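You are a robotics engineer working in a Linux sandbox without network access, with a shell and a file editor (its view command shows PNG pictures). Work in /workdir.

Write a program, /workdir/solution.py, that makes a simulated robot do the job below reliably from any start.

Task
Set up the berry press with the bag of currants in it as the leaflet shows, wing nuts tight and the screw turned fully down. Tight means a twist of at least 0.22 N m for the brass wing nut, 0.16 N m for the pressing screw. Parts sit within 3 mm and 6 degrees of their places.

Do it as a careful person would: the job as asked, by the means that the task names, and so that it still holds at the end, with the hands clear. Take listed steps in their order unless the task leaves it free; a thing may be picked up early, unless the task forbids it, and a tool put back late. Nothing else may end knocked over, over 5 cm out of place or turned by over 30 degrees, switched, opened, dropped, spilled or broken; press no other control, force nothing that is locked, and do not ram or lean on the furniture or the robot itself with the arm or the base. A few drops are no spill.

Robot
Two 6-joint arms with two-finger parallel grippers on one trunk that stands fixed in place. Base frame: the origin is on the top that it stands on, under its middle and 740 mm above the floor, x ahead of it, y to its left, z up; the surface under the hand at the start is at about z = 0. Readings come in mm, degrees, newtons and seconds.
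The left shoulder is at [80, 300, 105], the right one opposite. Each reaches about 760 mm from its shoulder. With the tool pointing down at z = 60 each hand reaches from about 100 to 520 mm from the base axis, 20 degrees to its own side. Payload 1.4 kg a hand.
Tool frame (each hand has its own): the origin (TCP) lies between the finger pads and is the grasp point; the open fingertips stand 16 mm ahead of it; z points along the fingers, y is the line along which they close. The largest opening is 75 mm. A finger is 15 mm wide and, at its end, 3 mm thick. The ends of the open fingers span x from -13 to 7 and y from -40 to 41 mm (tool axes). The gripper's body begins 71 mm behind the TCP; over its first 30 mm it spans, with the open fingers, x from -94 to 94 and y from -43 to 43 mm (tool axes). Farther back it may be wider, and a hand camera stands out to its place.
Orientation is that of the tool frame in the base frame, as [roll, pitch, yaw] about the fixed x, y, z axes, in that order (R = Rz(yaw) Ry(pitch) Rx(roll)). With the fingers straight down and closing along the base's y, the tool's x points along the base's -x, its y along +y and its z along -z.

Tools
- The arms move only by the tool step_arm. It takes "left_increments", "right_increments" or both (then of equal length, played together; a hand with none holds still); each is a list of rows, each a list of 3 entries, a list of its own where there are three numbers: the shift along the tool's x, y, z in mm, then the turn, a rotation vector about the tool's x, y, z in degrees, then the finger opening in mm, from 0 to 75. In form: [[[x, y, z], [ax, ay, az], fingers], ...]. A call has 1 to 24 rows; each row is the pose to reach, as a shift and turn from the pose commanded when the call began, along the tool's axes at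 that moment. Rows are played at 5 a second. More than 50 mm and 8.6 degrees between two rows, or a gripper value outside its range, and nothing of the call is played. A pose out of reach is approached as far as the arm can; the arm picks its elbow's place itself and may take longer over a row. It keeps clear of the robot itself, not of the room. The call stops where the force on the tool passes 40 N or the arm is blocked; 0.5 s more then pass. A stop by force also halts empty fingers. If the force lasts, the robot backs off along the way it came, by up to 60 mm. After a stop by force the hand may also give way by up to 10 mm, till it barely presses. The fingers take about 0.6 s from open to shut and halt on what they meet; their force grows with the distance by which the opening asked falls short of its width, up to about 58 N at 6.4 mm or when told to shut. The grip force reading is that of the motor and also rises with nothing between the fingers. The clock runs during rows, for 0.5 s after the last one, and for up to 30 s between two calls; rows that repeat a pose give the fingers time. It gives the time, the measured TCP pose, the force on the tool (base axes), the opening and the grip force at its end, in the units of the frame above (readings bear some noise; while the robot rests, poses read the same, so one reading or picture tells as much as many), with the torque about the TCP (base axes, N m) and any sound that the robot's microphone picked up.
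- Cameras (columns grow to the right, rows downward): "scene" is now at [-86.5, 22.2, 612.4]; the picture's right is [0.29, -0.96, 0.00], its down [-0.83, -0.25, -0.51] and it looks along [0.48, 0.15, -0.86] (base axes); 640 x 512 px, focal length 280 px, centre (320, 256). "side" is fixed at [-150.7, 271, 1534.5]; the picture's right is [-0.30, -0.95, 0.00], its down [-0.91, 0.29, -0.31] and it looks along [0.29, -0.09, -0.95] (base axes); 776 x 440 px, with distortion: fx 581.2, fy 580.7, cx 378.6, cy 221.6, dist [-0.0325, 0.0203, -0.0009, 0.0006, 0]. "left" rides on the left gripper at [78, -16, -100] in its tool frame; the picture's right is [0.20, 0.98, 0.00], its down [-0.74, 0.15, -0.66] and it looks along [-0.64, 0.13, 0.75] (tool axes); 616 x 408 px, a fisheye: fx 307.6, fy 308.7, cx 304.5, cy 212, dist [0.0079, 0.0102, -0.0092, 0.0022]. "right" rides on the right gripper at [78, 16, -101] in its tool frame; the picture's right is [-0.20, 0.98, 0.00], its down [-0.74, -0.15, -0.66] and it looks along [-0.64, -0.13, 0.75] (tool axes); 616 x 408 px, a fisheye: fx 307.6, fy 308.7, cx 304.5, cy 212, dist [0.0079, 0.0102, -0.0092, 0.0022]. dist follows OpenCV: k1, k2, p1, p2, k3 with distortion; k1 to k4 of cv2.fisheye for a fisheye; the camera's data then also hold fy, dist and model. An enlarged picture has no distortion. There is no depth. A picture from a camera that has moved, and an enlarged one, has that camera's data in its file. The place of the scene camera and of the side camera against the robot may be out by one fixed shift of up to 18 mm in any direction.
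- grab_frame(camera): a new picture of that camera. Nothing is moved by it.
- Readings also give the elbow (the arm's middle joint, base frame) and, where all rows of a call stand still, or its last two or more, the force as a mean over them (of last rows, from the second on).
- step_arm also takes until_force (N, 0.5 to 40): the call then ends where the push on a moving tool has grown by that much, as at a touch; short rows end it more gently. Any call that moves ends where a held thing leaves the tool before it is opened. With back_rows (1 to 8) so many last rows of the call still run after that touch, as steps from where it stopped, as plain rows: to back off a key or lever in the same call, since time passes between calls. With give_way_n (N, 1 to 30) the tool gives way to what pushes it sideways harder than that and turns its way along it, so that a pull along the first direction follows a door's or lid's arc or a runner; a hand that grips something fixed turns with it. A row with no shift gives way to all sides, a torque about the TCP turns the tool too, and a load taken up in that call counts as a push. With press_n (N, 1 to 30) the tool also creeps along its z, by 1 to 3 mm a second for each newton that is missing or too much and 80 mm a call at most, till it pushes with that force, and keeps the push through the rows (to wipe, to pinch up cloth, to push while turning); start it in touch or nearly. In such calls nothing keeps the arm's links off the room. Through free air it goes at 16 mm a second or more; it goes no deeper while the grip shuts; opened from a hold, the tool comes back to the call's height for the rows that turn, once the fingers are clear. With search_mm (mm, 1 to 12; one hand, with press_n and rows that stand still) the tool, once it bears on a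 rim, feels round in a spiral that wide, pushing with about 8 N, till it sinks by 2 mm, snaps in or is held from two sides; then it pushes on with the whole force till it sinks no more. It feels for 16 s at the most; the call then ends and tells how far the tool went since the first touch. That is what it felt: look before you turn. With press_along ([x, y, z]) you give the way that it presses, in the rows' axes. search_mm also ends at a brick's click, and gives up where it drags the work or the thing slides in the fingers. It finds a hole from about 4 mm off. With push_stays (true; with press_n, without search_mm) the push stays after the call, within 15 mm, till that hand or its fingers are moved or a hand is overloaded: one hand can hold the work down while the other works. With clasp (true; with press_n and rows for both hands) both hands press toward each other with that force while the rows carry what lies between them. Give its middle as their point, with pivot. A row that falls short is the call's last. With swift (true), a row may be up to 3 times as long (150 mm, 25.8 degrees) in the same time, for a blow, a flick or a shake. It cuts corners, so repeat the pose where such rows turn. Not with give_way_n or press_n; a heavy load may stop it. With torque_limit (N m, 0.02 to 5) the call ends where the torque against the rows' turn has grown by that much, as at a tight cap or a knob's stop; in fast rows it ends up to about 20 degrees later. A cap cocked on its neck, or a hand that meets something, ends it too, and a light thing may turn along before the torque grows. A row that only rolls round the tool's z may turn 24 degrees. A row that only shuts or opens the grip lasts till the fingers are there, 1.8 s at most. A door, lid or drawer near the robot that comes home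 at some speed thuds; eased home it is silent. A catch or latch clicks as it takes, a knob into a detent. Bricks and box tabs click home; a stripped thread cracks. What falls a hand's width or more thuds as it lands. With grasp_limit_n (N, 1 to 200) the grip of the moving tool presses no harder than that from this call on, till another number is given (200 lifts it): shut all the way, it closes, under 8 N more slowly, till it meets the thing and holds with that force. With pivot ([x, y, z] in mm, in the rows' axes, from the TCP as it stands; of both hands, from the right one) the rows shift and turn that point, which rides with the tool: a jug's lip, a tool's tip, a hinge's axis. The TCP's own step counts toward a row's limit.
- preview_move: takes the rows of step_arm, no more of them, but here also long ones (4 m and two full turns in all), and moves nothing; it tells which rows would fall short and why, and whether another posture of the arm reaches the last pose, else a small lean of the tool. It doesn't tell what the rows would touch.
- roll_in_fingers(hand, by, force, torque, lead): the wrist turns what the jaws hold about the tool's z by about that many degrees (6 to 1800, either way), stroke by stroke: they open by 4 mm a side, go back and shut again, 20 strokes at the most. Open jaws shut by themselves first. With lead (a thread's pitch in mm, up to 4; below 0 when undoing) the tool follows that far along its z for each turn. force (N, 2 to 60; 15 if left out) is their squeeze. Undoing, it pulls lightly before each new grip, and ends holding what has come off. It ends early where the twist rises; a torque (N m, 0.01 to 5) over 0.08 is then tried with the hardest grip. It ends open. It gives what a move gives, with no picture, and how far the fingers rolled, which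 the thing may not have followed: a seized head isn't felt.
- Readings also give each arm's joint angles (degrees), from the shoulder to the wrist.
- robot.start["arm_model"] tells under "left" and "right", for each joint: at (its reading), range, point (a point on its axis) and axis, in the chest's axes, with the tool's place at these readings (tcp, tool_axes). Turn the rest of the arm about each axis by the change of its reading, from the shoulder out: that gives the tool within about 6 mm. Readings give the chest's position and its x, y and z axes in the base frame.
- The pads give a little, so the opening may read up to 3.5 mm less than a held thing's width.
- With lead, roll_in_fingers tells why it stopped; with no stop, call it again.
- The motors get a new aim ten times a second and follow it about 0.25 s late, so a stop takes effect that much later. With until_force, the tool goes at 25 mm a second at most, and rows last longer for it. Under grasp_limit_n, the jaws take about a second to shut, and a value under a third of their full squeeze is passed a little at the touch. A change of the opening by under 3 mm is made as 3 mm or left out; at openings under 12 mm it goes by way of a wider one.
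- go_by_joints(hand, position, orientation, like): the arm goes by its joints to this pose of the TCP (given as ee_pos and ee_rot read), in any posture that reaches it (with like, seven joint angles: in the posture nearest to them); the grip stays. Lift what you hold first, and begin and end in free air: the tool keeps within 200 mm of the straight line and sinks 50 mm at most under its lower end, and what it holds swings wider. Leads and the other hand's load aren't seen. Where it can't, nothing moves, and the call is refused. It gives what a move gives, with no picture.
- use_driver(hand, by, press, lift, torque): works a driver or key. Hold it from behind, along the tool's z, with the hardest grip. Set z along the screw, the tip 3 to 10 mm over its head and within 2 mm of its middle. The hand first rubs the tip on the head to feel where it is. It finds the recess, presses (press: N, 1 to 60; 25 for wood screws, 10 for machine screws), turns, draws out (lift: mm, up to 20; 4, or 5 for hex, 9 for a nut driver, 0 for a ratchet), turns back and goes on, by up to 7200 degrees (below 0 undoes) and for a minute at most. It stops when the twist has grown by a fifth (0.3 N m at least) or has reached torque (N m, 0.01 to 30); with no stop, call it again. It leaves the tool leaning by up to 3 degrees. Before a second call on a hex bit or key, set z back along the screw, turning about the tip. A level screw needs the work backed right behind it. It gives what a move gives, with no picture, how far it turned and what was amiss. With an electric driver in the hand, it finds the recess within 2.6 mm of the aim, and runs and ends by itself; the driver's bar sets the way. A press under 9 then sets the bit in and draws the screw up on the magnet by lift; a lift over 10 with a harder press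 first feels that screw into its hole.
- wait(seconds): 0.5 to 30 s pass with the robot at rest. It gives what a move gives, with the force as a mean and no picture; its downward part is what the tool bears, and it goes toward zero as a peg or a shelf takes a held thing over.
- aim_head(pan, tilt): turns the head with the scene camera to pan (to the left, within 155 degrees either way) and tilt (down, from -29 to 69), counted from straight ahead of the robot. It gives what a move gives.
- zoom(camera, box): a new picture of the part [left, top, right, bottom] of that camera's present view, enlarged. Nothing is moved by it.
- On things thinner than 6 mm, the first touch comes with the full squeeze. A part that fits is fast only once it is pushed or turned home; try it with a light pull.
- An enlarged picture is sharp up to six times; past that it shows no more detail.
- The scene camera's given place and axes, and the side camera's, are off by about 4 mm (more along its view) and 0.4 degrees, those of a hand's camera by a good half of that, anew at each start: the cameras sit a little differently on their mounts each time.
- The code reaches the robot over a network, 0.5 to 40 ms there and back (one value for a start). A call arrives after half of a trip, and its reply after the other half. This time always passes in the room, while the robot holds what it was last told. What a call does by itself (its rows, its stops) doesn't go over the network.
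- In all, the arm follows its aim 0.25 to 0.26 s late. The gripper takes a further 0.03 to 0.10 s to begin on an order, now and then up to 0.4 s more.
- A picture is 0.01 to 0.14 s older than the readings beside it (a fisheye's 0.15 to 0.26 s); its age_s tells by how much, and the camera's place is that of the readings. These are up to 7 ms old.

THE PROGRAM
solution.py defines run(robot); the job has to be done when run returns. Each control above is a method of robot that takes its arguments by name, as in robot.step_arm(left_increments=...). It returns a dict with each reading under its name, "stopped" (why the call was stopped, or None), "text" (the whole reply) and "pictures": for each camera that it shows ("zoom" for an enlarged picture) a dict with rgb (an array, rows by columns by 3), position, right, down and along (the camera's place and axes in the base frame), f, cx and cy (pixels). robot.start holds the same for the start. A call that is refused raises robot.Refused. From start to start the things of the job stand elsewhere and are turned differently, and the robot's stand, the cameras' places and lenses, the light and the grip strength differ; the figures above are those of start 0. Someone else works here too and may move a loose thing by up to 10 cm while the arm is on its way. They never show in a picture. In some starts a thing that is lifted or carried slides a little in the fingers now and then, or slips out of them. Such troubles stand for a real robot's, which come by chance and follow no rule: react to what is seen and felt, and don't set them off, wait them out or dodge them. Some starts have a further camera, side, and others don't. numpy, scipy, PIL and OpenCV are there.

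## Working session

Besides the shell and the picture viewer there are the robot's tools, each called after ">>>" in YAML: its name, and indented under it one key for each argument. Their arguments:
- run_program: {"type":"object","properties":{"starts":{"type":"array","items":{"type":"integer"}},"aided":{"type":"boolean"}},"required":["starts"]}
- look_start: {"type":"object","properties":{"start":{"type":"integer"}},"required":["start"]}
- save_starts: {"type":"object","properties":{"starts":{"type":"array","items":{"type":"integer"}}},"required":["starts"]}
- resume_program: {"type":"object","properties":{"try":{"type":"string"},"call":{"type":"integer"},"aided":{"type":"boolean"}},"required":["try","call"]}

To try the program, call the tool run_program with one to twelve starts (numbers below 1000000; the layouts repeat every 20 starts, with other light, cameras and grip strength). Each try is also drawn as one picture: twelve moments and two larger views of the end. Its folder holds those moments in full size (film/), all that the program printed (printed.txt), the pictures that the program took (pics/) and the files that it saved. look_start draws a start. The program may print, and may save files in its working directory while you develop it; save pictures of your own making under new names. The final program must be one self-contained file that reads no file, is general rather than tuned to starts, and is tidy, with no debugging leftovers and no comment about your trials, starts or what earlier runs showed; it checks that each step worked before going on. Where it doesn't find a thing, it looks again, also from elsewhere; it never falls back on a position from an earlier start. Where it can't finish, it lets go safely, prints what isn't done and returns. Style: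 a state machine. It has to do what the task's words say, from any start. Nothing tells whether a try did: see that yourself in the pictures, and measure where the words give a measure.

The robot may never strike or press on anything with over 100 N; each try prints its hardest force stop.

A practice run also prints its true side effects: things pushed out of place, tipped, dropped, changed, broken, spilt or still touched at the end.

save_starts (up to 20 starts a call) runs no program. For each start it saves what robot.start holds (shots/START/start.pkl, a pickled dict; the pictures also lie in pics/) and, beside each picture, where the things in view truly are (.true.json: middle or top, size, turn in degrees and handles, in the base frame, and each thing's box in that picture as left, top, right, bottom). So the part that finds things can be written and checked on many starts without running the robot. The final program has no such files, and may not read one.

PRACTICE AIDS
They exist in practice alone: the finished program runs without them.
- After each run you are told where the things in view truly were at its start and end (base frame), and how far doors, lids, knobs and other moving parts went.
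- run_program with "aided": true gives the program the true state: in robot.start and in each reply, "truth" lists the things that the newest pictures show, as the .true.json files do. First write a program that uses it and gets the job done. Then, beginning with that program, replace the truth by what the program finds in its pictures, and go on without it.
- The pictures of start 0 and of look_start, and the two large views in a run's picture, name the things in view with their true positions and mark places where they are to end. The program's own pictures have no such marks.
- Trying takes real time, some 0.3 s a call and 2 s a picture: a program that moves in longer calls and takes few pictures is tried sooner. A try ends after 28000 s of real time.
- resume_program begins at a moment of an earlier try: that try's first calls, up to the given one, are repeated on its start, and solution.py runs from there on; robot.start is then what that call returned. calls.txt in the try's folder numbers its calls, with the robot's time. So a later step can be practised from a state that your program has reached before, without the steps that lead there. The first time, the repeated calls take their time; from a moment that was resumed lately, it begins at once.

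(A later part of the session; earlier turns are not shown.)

```bash
cd /workdir/dev; cat src/f_rig.py src/g_eyes.py src/h_places.py
```

```text
# ---------------------------------------------------------------------------------- the robot

ROW_SHIFT, ROW_TURN, ROWS_PER_CALL, ROWS_PER_SECOND = 48, 8.3, 24, 5


class Rig:
    """The robot's controls. It keeps each tool's commanded pose, its aim, and gives the readings to the belief."""

    def __init__(self, robot, belief):
        self.robot, self.belief = robot, belief
        self.reply, self.read, self.gap = None, {}, {}
        self.asked_gap = dict.fromkeys(SIDE, WIDE_OPEN)
        self.take(robot.start)
        self.aim = dict(self.read)
        self.view = Picture("scene", robot.start["pictures"]["scene"])

    def take(self, reply):
        self.reply = reply
        for hand in SIDE:
            pose = shift(*reply[hand + "_ee_pos"])
            pose[:3, :3] = Rotation.from_euler("xyz", reply[hand + "_ee_rot"], degrees=True).as_matrix()
            self.read[hand], self.gap[hand] = pose, reply[hand + "_finger_gap"]
            joints = solve(shoulder(hand), pose)
            if np.isfinite(joints).all():
                self.belief.moved(hand, joints)
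        return reply

    def force(self, hand):
        return np.array(self.reply[hand + "_ft_force"])

    def play(self, hand, poses, **options):
        """Command tool poses, given as the readings would give them. Returns why it stopped, or None."""
        if not np.isfinite(poses).all():
            raise Trouble("a pose is out of reach")
        for first in range(0, len(poses), ROWS_PER_CALL):
            some = poses[first:first + ROWS_PER_CALL]
            rows = [[row[:3], row[3:], float(self.asked_gap[hand])] for row in untwist(inv(self.aim[hand]) @ some).tolist()]
            try:
                self.take(self.robot.step_arm(**{hand + "_increments": rows}, **options))
            except self.robot.Refused as refusal:
                raise Trouble(f"a move was refused: {refusal}") from refusal
            lost = self.reply["stopped"] or "out of reach" in self.reply["text"]
            self.aim[hand] = self.read[hand] if lost else some[-1]
            if self.reply["stopped"]:
                return self.reply["stopped"]
        return None

    def travel(self, hand, waypoints, strides):
        """Move through free air along straight lines in joint space, by so many mm a row."""
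        self.aim[hand], poses = self.read[hand], []
        for (start, end), stride in zip(itertools.pairwise([self.belief.joints[hand], *waypoints]), strides):
            fine = links(shoulder(hand), np.linspace(start, end, 60))[-1]
            moves = untwist(inv(fine[:-1]) @ fine[1:])
            sizes = np.maximum(norm(moves[:, :3]) / stride, norm(moves[:, 3:]) / min(ROW_TURN, stride / 3))
            rows = np.r_[0, np.cumsum(sizes + 1e-9)]
            shares = np.interp(np.linspace(0, rows[-1], int(1.05 * rows[-1]) + 2)[1:], rows, np.linspace(0, 1, 60))
            poses += list(links(shoulder(hand), start + shares[:, None] * (end - start))[-1])
        stopped = self.play(hand, np.array(poses + poses[-1:]))
        if stopped:
            raise Trouble(f"the {hand} arm was stopped: {stopped}")
        self.settle(hand)

    def go(self, hand, joints, above_all=False):
        """Move to these joint readings by a way that is clear for the arm and for what it holds."""
        held = self.belief.held_by(hand)
        load = apply(self.belief.relative(held, hand), kind_of(held).shape.cloud(7)) if held else None
        gap = self.gap[hand] if held else self.asked_gap[hand]
        route = Room(self.belief, hand, above_all=above_all).route(joints, gap, load) if joint_room(joints) > 0 else None
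        if route is None:
            raise Trouble(f"there is no clear way for the {hand} arm")
        out, across, back = route
        self.travel(hand, out + across + back, [13] * len(out) + [30 if held else ROW_SHIFT] * len(across) + [13] * len(back))

    def parked(self, hand):
        return norm(self.belief.joints[hand] - park_joints(hand)) < 10

    def park(self, hand):
        if not self.parked(hand):
            self.go(hand, park_joints(hand), True)

    def readings_for(self, hand, tools):
        return links(shoulder(hand), self.belief.joints_for(hand, tools))[-1]

    def offset(self, hand):
        """Where the tool truly is, less where it is read to be."""
        return self.belief.pose(hand)[:3, 3] - self.read[hand][:3, 3]

    def settle(self, hand, trust=0.45):
        """In free air, where the tool rests shows where its command aims, but for the scatter of friction."""
        error = untwist(inv(self.aim[hand]) @ self.read[hand])
        self.aim[hand] = self.aim[hand] @ twist(np.interp(norm(error[:3]), (1, 4), (trust, 0.85)) * error)

    def line(self, hand, ends, speed, **options):
        """Move the aim in straight lines to one pose or several. Returns why it stopped, or None."""
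        if not np.isfinite(ends).all():
            raise Trouble("a pose is out of reach")
        poses = [self.aim[hand]]
        for end in np.reshape(ends, (-1, 4, 4)):
            step = untwist(inv(poses[-1]) @ end)
            count = int(max(norm(step[:3]) * ROWS_PER_SECOND / speed, norm(step[3:]) / 5)) + 1
            poses += list(poses[-1] @ twist(np.r_[np.linspace(0, 1, count + 1)[1:], 1][:, None] * step))
        return self.play(hand, np.array(poses[1:]), **options)

    def glide(self, hand, tool, speed=60, hop=0):
        """Bring the tool to a pose close by, through free air.

        Coming down on it from a hop leaves the joints' friction as it is on the further way down.
        """
        stopped = self.line(hand, self.readings_for(hand, shift(z=[hop, 0] if hop else [0]) @ tool), speed)
        if stopped:
            raise Trouble(f"the {hand} arm was stopped: {stopped}")
        self.settle(hand, 0.85 if hop else 0.55)

    def nudge(self, hand, offset, speed=30, **options):
        """Shift the aim, whatever the tool touches. Returns why it stopped, or None."""
        return self.line(hand, shift(*offset) @ self.aim[hand], speed, **options)

    def feel(self, hand):
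        """Bear down on the rim that the load stands on, and feel round for the hole."""
        self.relax(hand)
        self.play(hand, np.array([self.aim[hand]] * 4), press_n=6, search_mm=3, press_along=(-self.aim[hand][2, :3]).tolist())
        self.aim[hand] = self.read[hand]

    def relax(self, hand):
        """Stop pushing: take the aim back to where the tool is."""
        if norm(self.aim[hand][:3, 3] - self.read[hand][:3, 3]) > 1.5:
            self.line(hand, self.read[hand], 30)

    def grip(self, hand, gap, rows=1, **options):
        self.asked_gap[hand] = gap
        self.play(hand, np.array([self.aim[hand]] * rows), **options)
        return self.gap[hand]

    def pause(self, seconds):
        self.take(self.robot.wait(seconds=seconds))

    def picture(self, camera):
        return Picture(camera, self.robot.grab_frame(camera=camera)["pictures"][camera])

    def close_up(self, point, radius):
        """An enlarged picture of the scene camera round a point. The head turns there if need be."""
        def frame():
            centre = apply(inv(self.belief.eye(self.view)), [point])[0]
            pixels = self.view.project(centre + radius * np.vstack([np.eye(3), -np.eye(3)]))
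            return pixels.min(0), pixels.max(0)

        if not self.view.shows(np.array(frame()), 0).all():
            ray = np.array(point) - (0, 0, self.view.stated[2, 3])
            pan, tilt = np.degrees([np.arctan2(ray[1], ray[0] + 80), np.arctan2(-ray[2], norm(ray[:2]) + 80)])
            self.take(self.robot.aim_head(pan=float(pan), tilt=float(min(tilt, 66))))
            self.view = self.picture("scene")
        low, high = frame()
        size = self.view.size * np.clip(((high - low) / self.view.size).max(), 1 / 6, 1)
        corner = np.clip((low + high - size) / 2, 0, self.view.size - size)
        reply = self.robot.zoom(camera="scene", box=[*corner.tolist(), *(corner + size).tolist()])
        return Picture("scene", reply["pictures"]["zoom"])


# ---------------------------------------------------------------------------------- seeing

GOOD_MATCH, SURE_MATCH = 0.42, 0.55
SWEEP = ((450, 180), (480, 450), (330, 680), (100, 600), (250, 420), (150, 150))


def model_noise(shape, pose):
    """The covariance of a body's twist that the flaws of its model leave, most along the line of sight."""
    sight = shape.centre - inv(pose)[:3, 3]
    noise = np.diag([0.2 ** 2] * 3 + [np.degrees(0.15 / shape.radius) ** 2] * 3)
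    noise[:3, :3] += np.outer(sight, sight) * (0.15 / shape.radius) ** 2
    lever = np.eye(6)
    lever[:3, 3:] = np.radians(np.cross(np.eye(3), shape.centre))
    return lever @ noise @ lever.T


def on_top(name, spread, turned):
    """The sigmas of a thing that can slide on what it stands on."""
    return np.array([spread, spread, 0, 0, 0, turned if kind_of(name).period else 0])


class Eyes:
    """Finds and measures things in pictures, and tells the belief."""

    def __init__(self, rig):
        self.rig, self.belief = rig, rig.belief

    def cover(self, picture, but=None):
        """A test for points, in the camera's axes, that the robot or a thing hides."""
        eye = inv(self.belief.eye(picture))
        bodies = [(kind_of(name).shape, eye @ self.belief.pose(name)) for name in self.belief.places if name != but]
        bodies += [(gripper_shape(round(self.rig.gap[hand])), eye @ self.belief.pose(hand)) for hand in SIDE]
        bodies.append((MAST, eye))
        centres, radii = [], []
        for hand in SIDE:
            points, sizes = balls_at(hand, 0, self.belief.frames(hand))
            thick = sizes > (40 if hand == picture.camera else 14.5)
            centres.append(apply(eye, points[thick]))
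            radii.append(sizes[thick])
        return lambda points: hidden(points, bodies) | behind_balls(points, np.vstack(centres), np.concatenate(radii))

    def match(self, picture, name):
        """The best fit of a thing near where it is expected, with what the filter needs to use it."""
        pose, slopes = self.belief.linearise(
            lambda state: inv(self.belief.eye(picture, state)) @ self.belief.pose(name, state))
        shape = kind_of(name).shape
        noise = model_noise(shape, pose)
        covariance = slopes @ self.belief.covariance @ slopes.T + noise
        return Fit(picture, shape, pose, covariance, self.cover(picture, name)).best(), pose, slopes, noise

    def absorb(self, found, pose, slopes, noise):
        noise = noise + np.linalg.inv(found.information + 1e-4 * np.eye(6))
        self.belief.observe(slopes, untwist(inv(pose) @ found.pose), noise)

    def measure(self, picture, name, doubt=None, least=GOOD_MATCH):
        """Refine a thing's place from a picture. With doubt, it may have moved that much. Says if it was seen."""
        before = self.belief.covariance.copy()
        if doubt is not None:
            self.belief.loosen(name, doubt)
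        match = self.match(picture, name)
        if match[0] is None or match[0].quality < least * kind_of(name).clarity:
            self.belief.covariance = before
            return False
        self.absorb(*match)
        return True

    def follow(self, picture, name, doubt, most):
        """Measure a thing that has moved little, as a rule, but may have moved more."""
        clarity = kind_of(name).clarity
        before, matches = self.belief.covariance.copy(), []
        for sigmas, handicap in ((np.zeros(6) if doubt is None else doubt, 0), (most, 0.06)):
            self.belief.loosen(name, sigmas)
            match = self.match(picture, name)
            quality = match[0].quality - handicap if match[0] else 0
            matches.append((quality, sigmas, match))
            self.belief.covariance = before.copy()
            if quality > 0.62 * clarity:
                break
        quality, sigmas, match = max(matches, key=lambda entry: entry[0])
        if quality < GOOD_MATCH * clarity:
            return False
        self.belief.loosen(name, sigmas)
        self.absorb(*match)
        return True

    def glance(self, name, doubt=None, least=GOOD_MATCH):
        """Measure a thing in a close-up of the scene camera."""
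        picture = self.rig.close_up(self.belief.middle(name), kind_of(name).shape.radius + 25)
        return self.measure(picture, name, doubt, least)

    def top_view(self, picture, centre, reach, margin=180):
        return TopView(picture, self.belief.eye(picture), self.cover(picture), centre, reach, margin)

    def identify(self, name, views):
        """Place a thing where it best matches the views of the table. Says if it was found."""
        kind = kind_of(name)
        candidates = [(score, pose, view.picture) for view in views
                      for rest in range(len(kind.rests)) for score, pose in view.search(kind, rest) if score > 0.3]
        matches = []
        self.belief.places.pop(name, None)
        others = cKDTree(np.vstack([apply(self.belief.pose(other), kind_of(other).shape.cloud(3)) for other in self.belief.places]))
        candidates = [candidate for candidate in sorted(candidates, key=lambda candidate: -candidate[0])[:40]
                      if (others.query(apply(candidate[1], kind.shape.cloud(7)), distance_upper_bound=5)[0] < 5).mean() < 0.2]
        for score, pose, picture in candidates[:5]:
            self.belief.put(name, "table", pose, on_top(name, 5, 5))
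            found = self.match(picture, name)[0]
            if found and found.quality >= SURE_MATCH * kind.clarity:
                matches.append((score + found.quality, pose, picture))
        if not matches:
            self.belief.places.pop(name, None)
            return False
        _, pose, picture = max(matches, key=lambda match: match[0])
        self.belief.put(name, "table", pose, on_top(name, 5, 5))
        match = self.match(picture, name)
        self.belief.loosen(name, on_top(name, 40, 20))
        self.absorb(*match)
        for view in views:
            body = (kind.shape, inv(self.belief.eye(view.picture)) @ self.belief.pose(name))
            view.hide(lambda points: hidden(points, [body]))
        if name == "holder":
            self.look_into_holder(picture if picture.camera != "scene" else
                                  self.rig.close_up(self.belief.middle(name) + (0, 0, 20), 100))
        return True

    def identify_missing(self, views):
        for name in THINGS:
            if name in self.belief.missing and ("holder" in self.belief.places or not name.startswith("pin")):
                self.identify(name, views)

    def look_down(self, hand, point):
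        """Look for the missing things round a point of the table, with a hand's camera."""
        for joints in viewpoints(self.belief, hand, point, 330, (0, 0))[:1]:
            self.rig.go(hand, joints, above_all=True)
            picture = self.rig.picture(hand)
            for name in self.belief.places:
                if name in THINGS and norm(self.belief.middle(name) - point) < 250:
                    self.measure(picture, name, least=SURE_MATCH)
            if "holder" in self.belief.places and norm(self.belief.middle("holder") - point) < 250:
                self.look_into_holder(picture)
            self.identify_missing([self.top_view(picture, point, 170)])

    def choose(self, picture, name, parent, poses, sigmas, least=SURE_MATCH):
        """Place a thing at that one of the poses on its parent which the picture bears out best. Says if any is."""
        def quality(pose):
            self.belief.put(name, parent, pose, sigmas)
            found = self.match(picture, name)[0]
            return found.quality if found else 0

        self.belief.put(name, parent, max(poses, key=quality) if len(poses) > 1 else poses[0], sigmas)
        if not self.measure(picture, name, least=least):
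            del self.belief.places[name]
        return name in self.belief.places

    def look_into_holder(self, picture):
        """Find the pins in their holes, and the screw if it stands in its own."""
        pins = [name for name in self.belief.missing if name.startswith("pin")]
        taken = [self.belief.relative(name, "holder") for name in self.belief.places if name.startswith("pin")]
        for hole in PIN_HOLES:
            if pins and all(norm(pose[:2, 3] - hole[:2, 3]) > 10 for pose in taken):
                if self.choose(picture, pins[0], "holder", [hole], (0.6, 0.6, 0.3, 1.5, 1.5, 0), GOOD_MATCH):
                    pins.pop(0)
        if "screw" in self.belief.missing:
            self.choose(picture, "screw", "holder", SCREW_HOLE @ turn(Z, np.arange(0, 180, 30)), (0.7, 0.7, 0.3, 1.5, 1.5, 12), 0.65)
        self.measure(picture, "holder")

    def table_views(self):
        return [self.top_view(self.rig.close_up((x, y, 20), 230), (x, y), 150)
                for y in range(600, -601, -300) for x in (190, 490)]

    def survey(self):
        """Set the scene camera right by the arms' feet, then find the things on the table."""
        for hand in SIDE:
            self.belief.put("foot " + hand, "table", shift(*shoulder(hand)[:2, 3]), np.zeros(6))
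            self.glance("foot " + hand)
        views = [self.top_view(self.rig.close_up((700, y, 60), 420), (800, y), 300, 500) for y in (-300, 300)]
        for name in ("leaflet", "basin"):
            self.identify(name, views)
        self.identify_missing(self.table_views())


# ---------------------------------------------------------------------------------- the leaflet

GRID_SEAT, HALF_SEAT = RECESS_FLOOR + 0.2, TRAY_FLOOR + 1
PIN_SEAT = HALF_SEAT + TOP_LUG - PIN_SHAFT
BAG_SEAT = GRID_SEAT + GRID_HEIGHT
DISC_SEAT = BAG_SEAT + 53
NUT_START, NUT_SEAT, NUT_PITCH = 168.6, POST_SHOULDER + YOKE_EYE, 1.75
SCREW_START, SCREW_SEAT, SCREW_PITCH = 156.3, DISC_SEAT + 27.5, 6


@dataclass(frozen=True)
class Stop:
    """A point on a part's way, given from its seat. It is steered there to a tolerance, or with none, pushed there."""
    up: float
    tolerance: float = 0
    aside: float = 0
    guided: bool = True
    hop: float = 0

    @property
    def offset(self):
        return shift(0, self.aside, self.up)


@dataclass(frozen=True, eq=False)
class Step:
    """A step of the leaflet: where a part is put, in the press's axes, and the way by which it comes there.

    At guided stops the part lines up with those of the guiding steps, in the given shares of their twist.
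    A threaded part is then turned down by its travel.
    """
    title: str
    seat: np.ndarray
    way: tuple
    guides: tuple = ()
    shares: tuple = (1, 1, 0, 0, 0, 1)
    travel: float = 0

    @property
    def kind(self):
        return self.title.split()[-1]

    @property
    def seats(self):
        """The seat in each of the turns that it allows."""
        return self.seat @ (turn(Z, np.arange(0, 360, 15)) if self.travel else symmetries(KINDS[self.kind]))


BASKET = ("left half", "right half")
PIN_WAY = (Stop(78), Stop(66, 0.8, hop=6), Stop(57), Stop(30), Stop(6), Stop(4, 1.2, guided=False))
NUT_WAY = (Stop(23), Stop(11.5, 0.9, hop=6), Stop(1))
STEPS = (
    Step("grid", shift(z=GRID_SEAT), (Stop(36), Stop(9.5, 1, hop=6), Stop(0.5))),
    Step("left half", shift(z=HALF_SEAT) @ turn(Z, 90), (Stop(32, 0, 7), Stop(13, 2.5, 3), Stop(0.8, 1)),
         ("grid",), (0.6, 0, 0, 0, 0, 0)),
    Step("right half", shift(z=HALF_SEAT) @ turn(Z, -90),
         (Stop(28, 0, -18), Stop(3, 2.5, -19), Stop(0.5, 1.3, -18), Stop(0.5, 1)), ("left half",), (1, 1, 1, 0, 0, 1)),
    Step("front pin", shift(-LUG_SPACING, 0, PIN_SEAT), PIN_WAY, BASKET),
    Step("back pin", shift(LUG_SPACING, 0, PIN_SEAT), PIN_WAY, BASKET),
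    Step("bag", shift(z=BAG_SEAT), (Stop(100), Stop(86, 2.5), Stop(40), Stop(8), Stop(2, 0.8))),
    Step("disc", shift(z=DISC_SEAT), (Stop(48), Stop(32, 0.9, hop=6), Stop(22), Stop(1, guided=False)), BASKET),
    Step("yoke", shift(z=POST_SHOULDER), (Stop(48), Stop(36, 0.8, hop=6), Stop(25), Stop(0.5))),
    Step("left nut", shift(0, POST_SPACING, NUT_START), NUT_WAY, travel=NUT_START - NUT_SEAT),
    Step("right nut", shift(0, -POST_SPACING, NUT_START), NUT_WAY, travel=NUT_START - NUT_SEAT),
    Step("screw", shift(z=SCREW_START), (Stop(22), Stop(10, 1.2, hop=6), Stop(0.5)), ("yoke",), travel=SCREW_START - SCREW_SEAT),
)
PARTS = ("grid", "half 1", "half 2", "pin 1", "pin 2", "bag", "disc", "yoke", "nut 1", "nut 2", "screw")
```

```bash
cd /workdir/dev; cat src/i_job.py
```

```text
# ---------------------------------------------------------------------------------- the job

SLIP = np.array([1.5, 0.2, 1.5, 0.5, 3, 0.5])
SETTLING = np.array([1.5, 1.5, 2, 1, 1, 1])
PLACE_SHIFT, PLACE_TURN, LUG_MISS = 2.4, 4.5, 1.7
NUT_TWIST, SCREW_TWIST = 0.36, 0.3
MOST_TROUBLES, MOST_CORRECTIONS = 7, 2
SET_DOWN = (Stop(25), Stop(1, 2.5))
CORRECTION = (Stop(1), Stop(0.8, 0.9, guided=False))


class Job:
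    """The state machine. Each state is a method that returns the next one."""

    def __init__(self, robot):
        self.belief = Belief()
        self.rig = Rig(robot, self.belief)
        self.eyes = Eyes(self.rig)
        self.done, self.seats = {}, {}
        self.troubles, self.corrections = Counter(), Counter()
        self.name = self.move = self.way = self.hand = self.turning = None
        self.banned = []

    @property
    def step(self):
        return next((step for step in STEPS if step.title not in self.done), None)

    @property
    def kind(self):
        return self.name.split()[0]

    def run(self):
        state = self.begin
        while state:
            try:
                state = state()
            except Trouble as trouble:
                state = self.react(state, trouble)

    def react(self, state, trouble):
        title = self.step.title if self.step else "end"
        print(f"{title}: {trouble}")
        self.troubles[title] += 1
        if state == self.finish:
            return self.report
        if self.troubles[title] > MOST_TROUBLES + 1 or self.step is None:
            return self.finish
        if "press" not in self.belief.places:
            return self.survey
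        return self.give_up if self.troubles[title] > MOST_TROUBLES else self.recover

    # ---- finding things

    def begin(self):
        for hand in SIDE:
            self.rig.travel(hand, [self.belief.joints[hand] - (0, 30, 0, 0, 0, 0), park_joints(hand)], [ROW_SHIFT] * 2)
        return self.survey

    def survey(self):
        self.eyes.survey()
        if "press" not in self.belief.places or not self.eyes.glance("press"):
            raise Trouble("the press is not to be seen")
        return self.calibrate

    def calibrate(self):
        """Learn each arm's errors by looking at the press in different postures."""
        for hand in SIDE:
            self.take_hand(hand)
            for wrist in ((0, 0), (40, 70), (-40, 70), (-40, -70), (40, -70)):
                for joints in viewpoints(self.belief, hand, self.belief.middle("press"), 270, wrist)[:1]:
                    self.rig.go(hand, joints, above_all=True)
                    self.eyes.measure(self.rig.picture(hand), "press")
        return self.sweep

    def sweep(self):
        """Look with the hands' cameras for whatever the head has not found."""
        for hand in reversed(SIDE):
            for x, y in SWEEP:
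                if self.belief.missing:
                    self.take_hand(hand)
                    self.eyes.look_down(hand, (x, y * SIDE[hand], 0))
        return self.plan

    def search(self):
        """Look for the present part over the whole table."""
        self.park()
        self.eyes.identify_missing(self.eyes.table_views())
        self.sweep()
        if self.name not in self.belief.places:
            raise Trouble(f"the {self.kind} is not to be seen")
        return self.plan

    def hunt(self):
        """The part is not where it was: look for it round there."""
        places, step = self.belief.places, self.step
        lost = "holder" if places[self.name].parent == "holder" else self.name
        centre = self.belief.middle(lost)
        over_seat = norm((inv(step.seat) @ self.belief.relative(lost, "press"))[:2, 3]) < 40
        gone = [name for name in places if lost in (name, places[name].parent)]
        if places[lost].parent in SIDE:
            del places[lost]
        if over_seat and self.seek_seated():
            return self.plan
        self.park()
        for name in gone:
            places.pop(name, None)
        self.eyes.identify(lost, [self.eyes.top_view(self.rig.close_up((*centre[:2], 20), 230), centre, 140)])
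        return self.plan

    def seek_seated(self):
        """Look from above for the part in its place. Says if it is there."""
        step, point = self.step, (self.anchor() @ self.step.seat)[:3, 3]
        for joints in viewpoints(self.belief, self.hand, (*point[:2], max(point[2] + 20, 120)), 250, (0, 0))[:1]:
            self.rig.go(self.hand, joints)
        picture = self.rig.picture(self.hand)
        self.eyes.measure(picture, "press")
        yaws = np.arange(0, 180, 30) if kind_of(self.name).period == 180 else [0]
        return self.find_seated(picture, -np.arange(0, step.travel + 2, 4), yaws)

    def take_hand(self, hand):
        """Work with this hand from now on, the other being out of the way."""
        self.rig.park(*set(SIDE) - {hand})
        self.hand = hand

    def park(self):
        for hand in SIDE:
            self.rig.park(hand)

    # ---- choosing a move

    def anchor(self, guided=True):
        """The axes in which the present step's seat is given: the press's, moved along with the guides."""
        pivot = shift(*self.step.seat[:3, 3])
        errors = [untwist(inv(pivot) @ self.belief.relative(self.done[guide], "press") @ inv(self.seats[guide]) @ pivot)
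                  for guide in self.step.guides if guided]
        error = twist(np.mean(errors or [np.zeros(6)], 0) * self.step.shares)
        return self.belief.pose("press") @ pivot @ error @ inv(pivot)

    def target(self, stop):
        """The pose of the part at a stop of its way."""
        base = self.anchor(stop.guided or self.step.title == "right half") if self.move.final else HERE
        return base @ stop.offset @ self.move.seat

    def nearly_seated(self, step, name):
        pose = self.belief.relative(name, "press")
        return (self.belief.places[name].parent == "press" and norm(pose[:2, 3] - step.seat[:2, 3]) < 9
                and tilt_of(pose) < (2.5 if step.kind in ("grid", "half") else 15))

    def plan(self):
        step = self.step
        if step is None:
            return self.finish
        names = [name for name in PARTS if name.startswith(step.kind) and name not in self.done.values()]
        known = [name for name in names if name in self.belief.places]
        if not known:
            self.name = names[0]
            return self.search
        seated = [name for name in known if self.nearly_seated(step, name)]
        if seated and step.travel:
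            self.name = seated[0]
            return self.prepare_nut if step.kind == "nut" else self.prepare_screw
        self.way = CORRECTION if seated else step.way
        seats = self.anchor() @ step.seats
        if seated:
            seats = seats[abs(wrap(yaw_of(seats) - yaw_of(self.belief.pose(seated[0])))) < 20]
        offsets = self.anchor() @ np.array([stop.offset for stop in self.way]) @ inv(self.anchor())
        moves = {name: plan_move(self.belief, name, offsets @ seats[:, None], bool(seated), self.banned)
                 for name in seated or known}
        if not any(moves.values()):
            raise Trouble(f"no hand can take the {step.kind} to its place")
        self.name, self.move = min(((name, move) for name, move in moves.items() if move), key=lambda pair: pair[1].cost)
        if self.move.final:
            self.move.seat = inv(self.way[-1].offset) @ inv(self.anchor()) @ self.move.seat
        else:
            self.way = SET_DOWN
        place = self.belief.places[self.name]
        place.remainder = place.remainder @ self.move.symmetry
        self.take_hand(self.move.hand)
        return self.approach

    # ---- picking up

    def grasping(self, distance=0):
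        return back_off(self.belief.pose(self.name) @ self.move.grasp.tool, distance, self.move.grasp.rise)

    def look_at_pick(self, doubt=0):
        """Measure the part that is about to be taken, and what it stands in. Says if it was seen."""
        picture = self.rig.picture(self.hand)
        parent = self.belief.places[self.name].parent
        if parent != "table":
            seen = self.eyes.measure(picture, parent, on_top(parent, doubt, doubt) * (parent == "holder"))
            return self.eyes.measure(picture, self.name) or (seen and parent == "press")
        return self.eyes.measure(picture, self.name, on_top(self.name, doubt, doubt))

    def approach(self):
        self.rig.asked_gap[self.hand] = self.move.grasp.opening
        self.rig.go(self.hand, self.belief.joints_for(self.hand, self.grasping(HOVER)))
        return self.grasp if self.look_at_pick(3) else self.hunt

    def grasp(self):
        hand, grasp = self.hand, self.move.grasp
        self.rig.glide(hand, self.grasping(18), 40)
        if not self.look_at_pick(0.5):
            return self.hunt
        for _ in range(4):
            self.rig.glide(hand, self.grasping(), 30)
            self.look_at_pick()
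            if norm(self.grasping()[:3, 3] - self.belief.pose(hand)[:3, 3]) < 1.5:
                break
        gap = self.rig.grip(hand, 0, 3, grasp_limit_n=kind_of(self.name).squeeze)
        if not grasp.width - 4.5 < gap < grasp.width + 3.5:
            raise Trouble(f"the fingers shut to {gap:.0f} mm, not on the {self.kind}")
        self.belief.hand_on(self.name, hand, inv(grasp.tool), (1, 0, 1, 0, 1, grasp.round), (0.5, 0.3, 0.5, 1, 1, 1),
                            inv(grasp.tool) @ grasp.frame)
        if self.way is CORRECTION:
            self.look(SLIP)
            return self.fit
        self.rig.nudge(hand, (0, 0, self.move.lift), 50)
        self.look(SLIP)
        return self.carry

    # ---- putting down

    def gripping(self):
        return self.rig.gap[self.hand] > min(self.move.grasp.width - 4, 5)

    def look(self, doubt):
        """Measure the held part in the fingers, and what it goes to."""
        if not self.gripping():
            raise Trouble(f"the {self.kind} has slipped out of the fingers")
        picture = self.rig.picture(self.hand)
        if self.move.final and norm(self.belief.relative(self.name, "press")[:2, 3]) < 130:
            self.eyes.measure(picture, "press")
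            for guide in self.step.guides:
                self.eyes.measure(picture, self.done[guide], on_top(self.done[guide], 0.3, 0.2))
        return self.eyes.follow(picture, self.name, doubt, 4 * SLIP)

    def placing(self, stop, deeper=0):
        return shift(z=-deeper) @ self.target(stop) @ self.belief.relative(self.hand, self.name)

    def miss(self, stop):
        """How far the foot of the part is from a stop: sideways, and its highest point upward."""
        kind = kind_of(self.name)
        foot = kind.shape.corners[kind.shape.corners[:, 2] < 1]
        misses = apply(self.belief.pose(self.name), foot) - apply(self.target(stop), foot)
        return norm(misses[:, :2]).max() if kind.period else norm(misses[:, :2].mean(0)), misses[:, 2].mean()

    def steer(self, stop):
        """Bring the held part to a stop, looking and correcting. Says if it got there."""
        for attempt in range(10):
            self.rig.glide(self.hand, self.placing(stop), 30, stop.hop)
            self.look(SLIP / 4)
            sideways, upward = self.miss(stop)
            if max(sideways, abs(upward) / 2) < stop.tolerance * (1 + 0.08 * attempt):
                return True
        return False

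    def push(self, stop):
        """Lower the held part to a stop, along whatever guides it. Says if it got there."""
        for deeper in (0, 2.5):
            if self.miss(stop)[1] > deeper:
                self.rig.line(self.hand, self.rig.readings_for(self.hand, self.placing(stop, deeper)), 25, until_force=14)
                self.look(SLIP / 2)
        if self.miss(stop)[1] > 2.5:
            self.rig.feel(self.hand)
            self.look(SLIP)
        return self.miss(stop)[1] <= 2.5

    def carry(self):
        self.rig.go(self.hand, self.belief.joints_for(self.hand, self.placing(self.way[0])))
        if not self.look(SLIP):
            raise Trouble(f"the {self.kind} is not to be seen in the fingers")
        return self.fit

    def fit(self):
        for stop in self.way[1:]:
            arrived = self.steer(stop) if stop.tolerance else self.push(stop)
            if not arrived and not (stop.tolerance and stop is self.way[-1] and self.miss(stop)[1] < 2.5):
                self.withdraw(stop)
                raise Trouble(f"the {self.kind} does not go into its place")
        return self.release

    def withdraw(self, stop):
        """Take the part back along its way."""
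        self.rig.relax(self.hand)
        for earlier in self.way[:self.way.index(stop)][::-1]:
            self.rig.line(self.hand, self.rig.readings_for(self.hand, self.placing(earlier)), 40)

    def release(self):
        hand, grasp = self.hand, self.move.grasp
        self.rig.relax(hand)
        self.rig.grip(hand, grasp.opening)
        self.belief.hand_on(self.name, "press" if self.move.final else "table", self.move.seat, ON_TOP, SETTLING)
        self.rig.glide(hand, back_off(self.belief.pose(hand), HOVER, grasp.rise))
        if self.move.final:
            return self.check
        return self.plan if self.look_at_pick() else self.hunt

    # ---- checking

    def astray(self, step, name):
        """How far a part is from its place, as a share of what is put up with."""
        kind = kind_of(name)
        pose = inv(shift(z=-step.travel) @ step.seat) @ self.belief.relative(name, "press")
        turned = wrap(yaw_of(pose), kind.period) if kind.period and not step.travel else 0
        middle = kind.shape.centre * (1 if step.kind == "half" else (0, 0, 1))
        shifted = (apply(pose, [middle])[0] - middle) * (1, 1, 0.7)
        return max(norm(shifted) / PLACE_SHIFT, np.hypot(turned, tilt_of(pose)) / PLACE_TURN)

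    def inspect(self, picture):
        """Measure the press, the basket and the present part. Says if that was seen."""
        self.eyes.measure(picture, "press")
        for name in self.done.values():
            if name.startswith(("half", "pin")):
                self.eyes.measure(picture, name, on_top(name, 0.6, 0.5))
        return self.eyes.follow(picture, self.name, None, (2, 2, 8, 3, 3, 3))

    def check(self):
        """See that the part has come to rest in its place, and that those before it have kept theirs."""
        step, name = self.step, self.name
        if not self.inspect(self.rig.picture(self.hand)) and not self.seek_seated():
            raise Trouble(f"the {self.kind} is not to be seen in its place")
        if step.travel:
            return self.plan
        loose = step.kind == "half" and "front pin" not in self.done and self.miss(Stop(0))[0] > LUG_MISS
        self.seats[step.title], self.done[step.title] = self.move.seat, name
        for other in STEPS[1:5] if "back pin" in self.done and "bag" not in self.done else [step]:
            wrong = self.astray(other, self.done[other.title]) > 1 or loose
            if wrong and self.corrections[other.title] < MOST_CORRECTIONS:
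                self.corrections[other.title] += 1
                del self.done[other.title]
                break
        return self.plan

    # ---- turning the nuts

    def height_left(self):
        return self.belief.relative(self.name, "press")[2, 3] - self.step.seat[2, 3] + self.step.travel

    def turned(self, degrees, pitch, doubt):
        """Note that the threaded part has been turned clockwise."""
        place = self.belief.places[self.name]
        place.remainder = place.remainder @ shift(z=-pitch * degrees / 360) @ turn(Z, -degrees)
        self.belief.loosen(self.name, (0.03, 0.03, 0.05 + pitch / 20, 0.05, 0.05, doubt))

    def find_seated(self, picture, heights, yaws):
        """Look for the part in its place, at these heights and turns from its seat. Says if it is there."""
        poses = inv(self.belief.pose("press")) @ self.anchor() @ self.step.seat @ shift(z=heights)[:, None] @ turn(Z, yaws)
        sigmas = (0.5, 0.5, 1.5, 0.8, 0.8, 12) if self.step.travel else (2.5, 2.5, 2, 2, 2, 12 * bool(kind_of(self.name).period))
        return self.eyes.choose(picture, self.name, "press", poses.reshape(-1, 4, 4), sigmas, GOOD_MATCH)

    def look_at_thread(self, afresh=False):
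        picture = self.rig.picture(self.hand)
        self.eyes.measure(picture, "press")
        if afresh or not self.eyes.follow(picture, self.name, None, (0.5, 0.5, 2, 0.5, 0.5, 25)):
            yaws = yaw_of(self.belief.relative(self.name, "press")) + np.arange(0, 180, 30)
            if not self.find_seated(picture, [self.height_left() - self.step.travel], yaws):
                raise Trouble(f"the {self.kind} is not to be seen on its thread")

    def around(self, bearings, up=0):
        """The readings for the turning tool at bearings about the threaded part."""
        centre = shift(*self.belief.pose(self.name)[:3, 3])
        return self.rig.readings_for(self.hand, self.turning.tools(centre @ shift(z=up), bearings))

    def bearing(self):
        return self.turning.bearing(self.belief.pose(self.name), self.belief.pose(self.hand))

    def resistance(self):
        """The torque about the threaded part's axis that the tool meets in turning clockwise."""
        lever = (self.belief.pose(self.hand)[:3, 3] - self.belief.pose(self.name)[:3, 3]) / 1000
        return self.rig.reply[self.hand + "_moment"][2] + np.cross(lever, self.rig.force(self.hand))[2]

    def enter(self, bearing, gap):
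        """Bring the turning tool down beside the threaded part."""
        self.take_hand(self.turning.hand)
        self.rig.grip(self.hand, gap, grasp_limit_n=10)
        self.rig.go(self.hand, solve(shoulder(self.hand), self.around(bearing, ENTRY_HEIGHT)))
        self.look_at_thread(afresh=True)
        self.rig.line(self.hand, self.around(bearing), 40)
        self.rig.settle(self.hand)
        self.look_at_thread()

    def leave(self):
        """Let go of the threaded part, and count it as done if it is down."""
        self.rig.nudge(self.hand, (0, 0, ENTRY_HEIGHT), 40)
        self.look_at_thread()
        if self.height_left() > 2.5:
            raise Trouble(f"the {self.kind} is stuck {self.height_left():.0f} mm above its seat")
        self.done[self.step.title] = self.name
        return self.plan

    def prepare_nut(self):
        self.turning = plan_strokes(self.belief, self.name, self.height_left())
        self.enter(self.turning.entry, NUT_OPENING)
        return self.wind

    def swing(self, end, stride, sink=0, **options):
        start = self.bearing()
        shares = np.r_[np.linspace(0, 1, int(abs(end - start) / stride) + 2)[1:], 1]
        return self.rig.play(self.hand, self.around(start + shares * (end - start), -sink * shares), **options)

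    def wind(self):
        """One stroke: take the nut by its hub or across its wings, and swing round it."""
        hand, turning = self.hand, self.turning
        if len(turning.drags) > MOST_STROKES:
            raise Trouble("the nut turns without getting tight")
        bearings = np.arange(turning.first, turning.last, -2)
        skews = abs(wrap(bearings - yaw_of(self.belief.pose(self.name)), 180))
        start = bearings[np.argmax((skews < 18) | (skews > 82))]
        self.swing(start, 7.5)
        self.rig.settle(hand)
        self.rig.grip(hand, 0, grasp_limit_n=60)
        start, slow = self.bearing(), self.height_left() < 1.3
        stopped = self.swing(turning.last, 2.5 if slow else 7.5, NUT_PITCH * (start - turning.last) / 360, torque_limit=0.2)
        tight = stopped and self.height_left() < 3 and self.tighten_nut()
        if not stopped:
            turning.drags.append(self.resistance())
        self.turned(start - self.bearing(), NUT_PITCH, 5)
        self.rig.grip(hand, NUT_OPENING)
        if tight:
            self.swing(turning.entry, 7.5)
            return self.leave
        turning.drags += [0.1] * bool(stopped)
        self.look_at_thread()
        return self.wind

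    def tighten_nut(self):
        """Twist on in small steps till the nut is tight. Says if it is."""
        needed, pivot = NUT_TWIST + self.turning.drag, shift(*self.belief.pose(self.name)[:3, 3] - self.rig.offset(self.hand))
        for _ in range(14):
            if self.resistance() > needed or self.bearing() < self.turning.last - 3:
                break
            if self.rig.line(self.hand, pivot @ turn(Z, -1.5) @ inv(pivot) @ self.rig.aim[self.hand], 20):
                break
        tight = self.resistance() > needed
        self.rig.line(self.hand, self.rig.read[self.hand], 20)
        return tight

    # ---- turning the screw

    def bar(self):
        """The bearing of that end of the screw's bar which is pushed away from the robot."""
        return self.turning.entry + wrap(yaw_of(self.belief.pose(self.name)) - self.turning.entry, 180)

    def prepare_screw(self):
        self.turning = plan_stirring(self.belief, self.name, self.height_left())
        self.enter(self.bar() + 55, 0)
        return self.stir

    def follow_bar(self):
        """Note how far the fingers have pushed the bar on."""
        ahead = wrap(yaw_of(self.belief.pose(self.name)) - self.bearing() + BAR_LEAD - 30, 180) + 30
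        self.turned(max(ahead, 0), SCREW_PITCH, 4)

    def stir(self):
        """Push the screw's bar round with the shut fingers, till it holds them back."""
        turning, bearing = self.turning, self.bearing()
        for _ in range(3):
            if len(turning.drags) > MOST_STIRS:
                raise Trouble("the screw turns without getting tight")
            angles = np.linspace(0, 40 if self.height_left() < 2.5 else 60, 4)[1:]
            stopped = self.rig.play(self.hand, self.around(bearing - angles, -SCREW_PITCH * angles / 360))
            bearing -= angles[-1]
            self.follow_bar()
            if stopped or wrap(self.bearing() - bearing) > 28:
                return self.tighten_screw
            turning.drags.append(self.resistance())
        self.look_at_thread()
        return self.stir

    def tighten_screw(self):
        """Push the bar on, away from the robot, where the fingers can't ride up on it, till the screw is tight."""
        hand = self.hand
        self.rig.line(hand, self.around(self.bearing() + 25), 40)
        self.look_at_thread()
        if abs(wrap(self.bar() + 45 - self.bearing())) > 90:
            self.rig.nudge(hand, (0, 0, ENTRY_HEIGHT), 40)
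            self.enter(self.bar() + 45, 0)
        start, needed = self.bar(), SCREW_TWIST + self.turning.drag
        self.rig.line(hand, self.around(start + np.array([BAR_LEAD, 5])), 30)
        for _ in range(14):
            tangent = -turn(Z, self.bearing() - BAR_LEAD)[:3, 1]
            if self.resistance() > needed or wrap(start - self.bearing()) > 15 or self.rig.nudge(hand, 3.5 * tangent):
                break
        tight = self.resistance() > needed
        self.follow_bar()
        self.rig.line(hand, self.around(self.bearing() + 25), 40)
        if tight:
            return self.leave
        self.turning.drags += [self.turning.drag] * 5
        self.look_at_thread()
        return self.stir

    # ---- when something has gone wrong, and at the end

    def recover(self):
        hand = self.hand
        if hand and self.belief.held_by(hand):
            if not self.gripping():
                self.rig.pause(1)
                return self.hunt
            self.look(SLIP)
            if self.way is CORRECTION:
                return self.release
            return self.set_aside if self.troubles[self.step.title] % 3 == 0 else self.carry
        if hand and not self.rig.parked(hand):
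            self.rig.relax(hand)
            self.rig.grip(hand, min(self.rig.gap[hand] + 20, WIDE_OPEN))
            self.rig.nudge(hand, (0, 0, 15))
        if self.name in self.belief.places and self.name not in self.done.values():
            if self.move:
                self.banned.append((self.move.hand, self.move.grasp))
            self.park()
            if not self.eyes.glance(self.name, on_top(self.name, 3, 10)):
                return self.hunt
        return self.plan

    def set_aside(self):
        """Put the held part down on the table, to take it afresh."""
        self.banned.append((self.hand, self.move.grasp))
        move = plan_rest(self.belief, self.name, self.hand, self.move.grasp)
        if move:
            self.move, self.way = move, SET_DOWN
        return self.carry

    def give_up(self):
        if self.hand and self.belief.held_by(self.hand) and self.gripping():
            self.set_aside()
            self.carry()
            self.fit()
            self.release()
        return self.finish

    def finish(self):
        for hand in SIDE:
            if self.belief.held_by(hand):
                self.rig.grip(hand, WIDE_OPEN)
                del self.belief.places[self.belief.held_by(hand)]
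        self.park()
        return self.report

    def report(self):
        undone = [step.title for step in STEPS
                  if step.title not in self.done or self.astray(step, self.done[step.title]) > 3 / PLACE_SHIFT]
        print("Not done: " + ", ".join(undone) if undone else "The press is set up.")


def run(robot):
    Job(robot).run()
```

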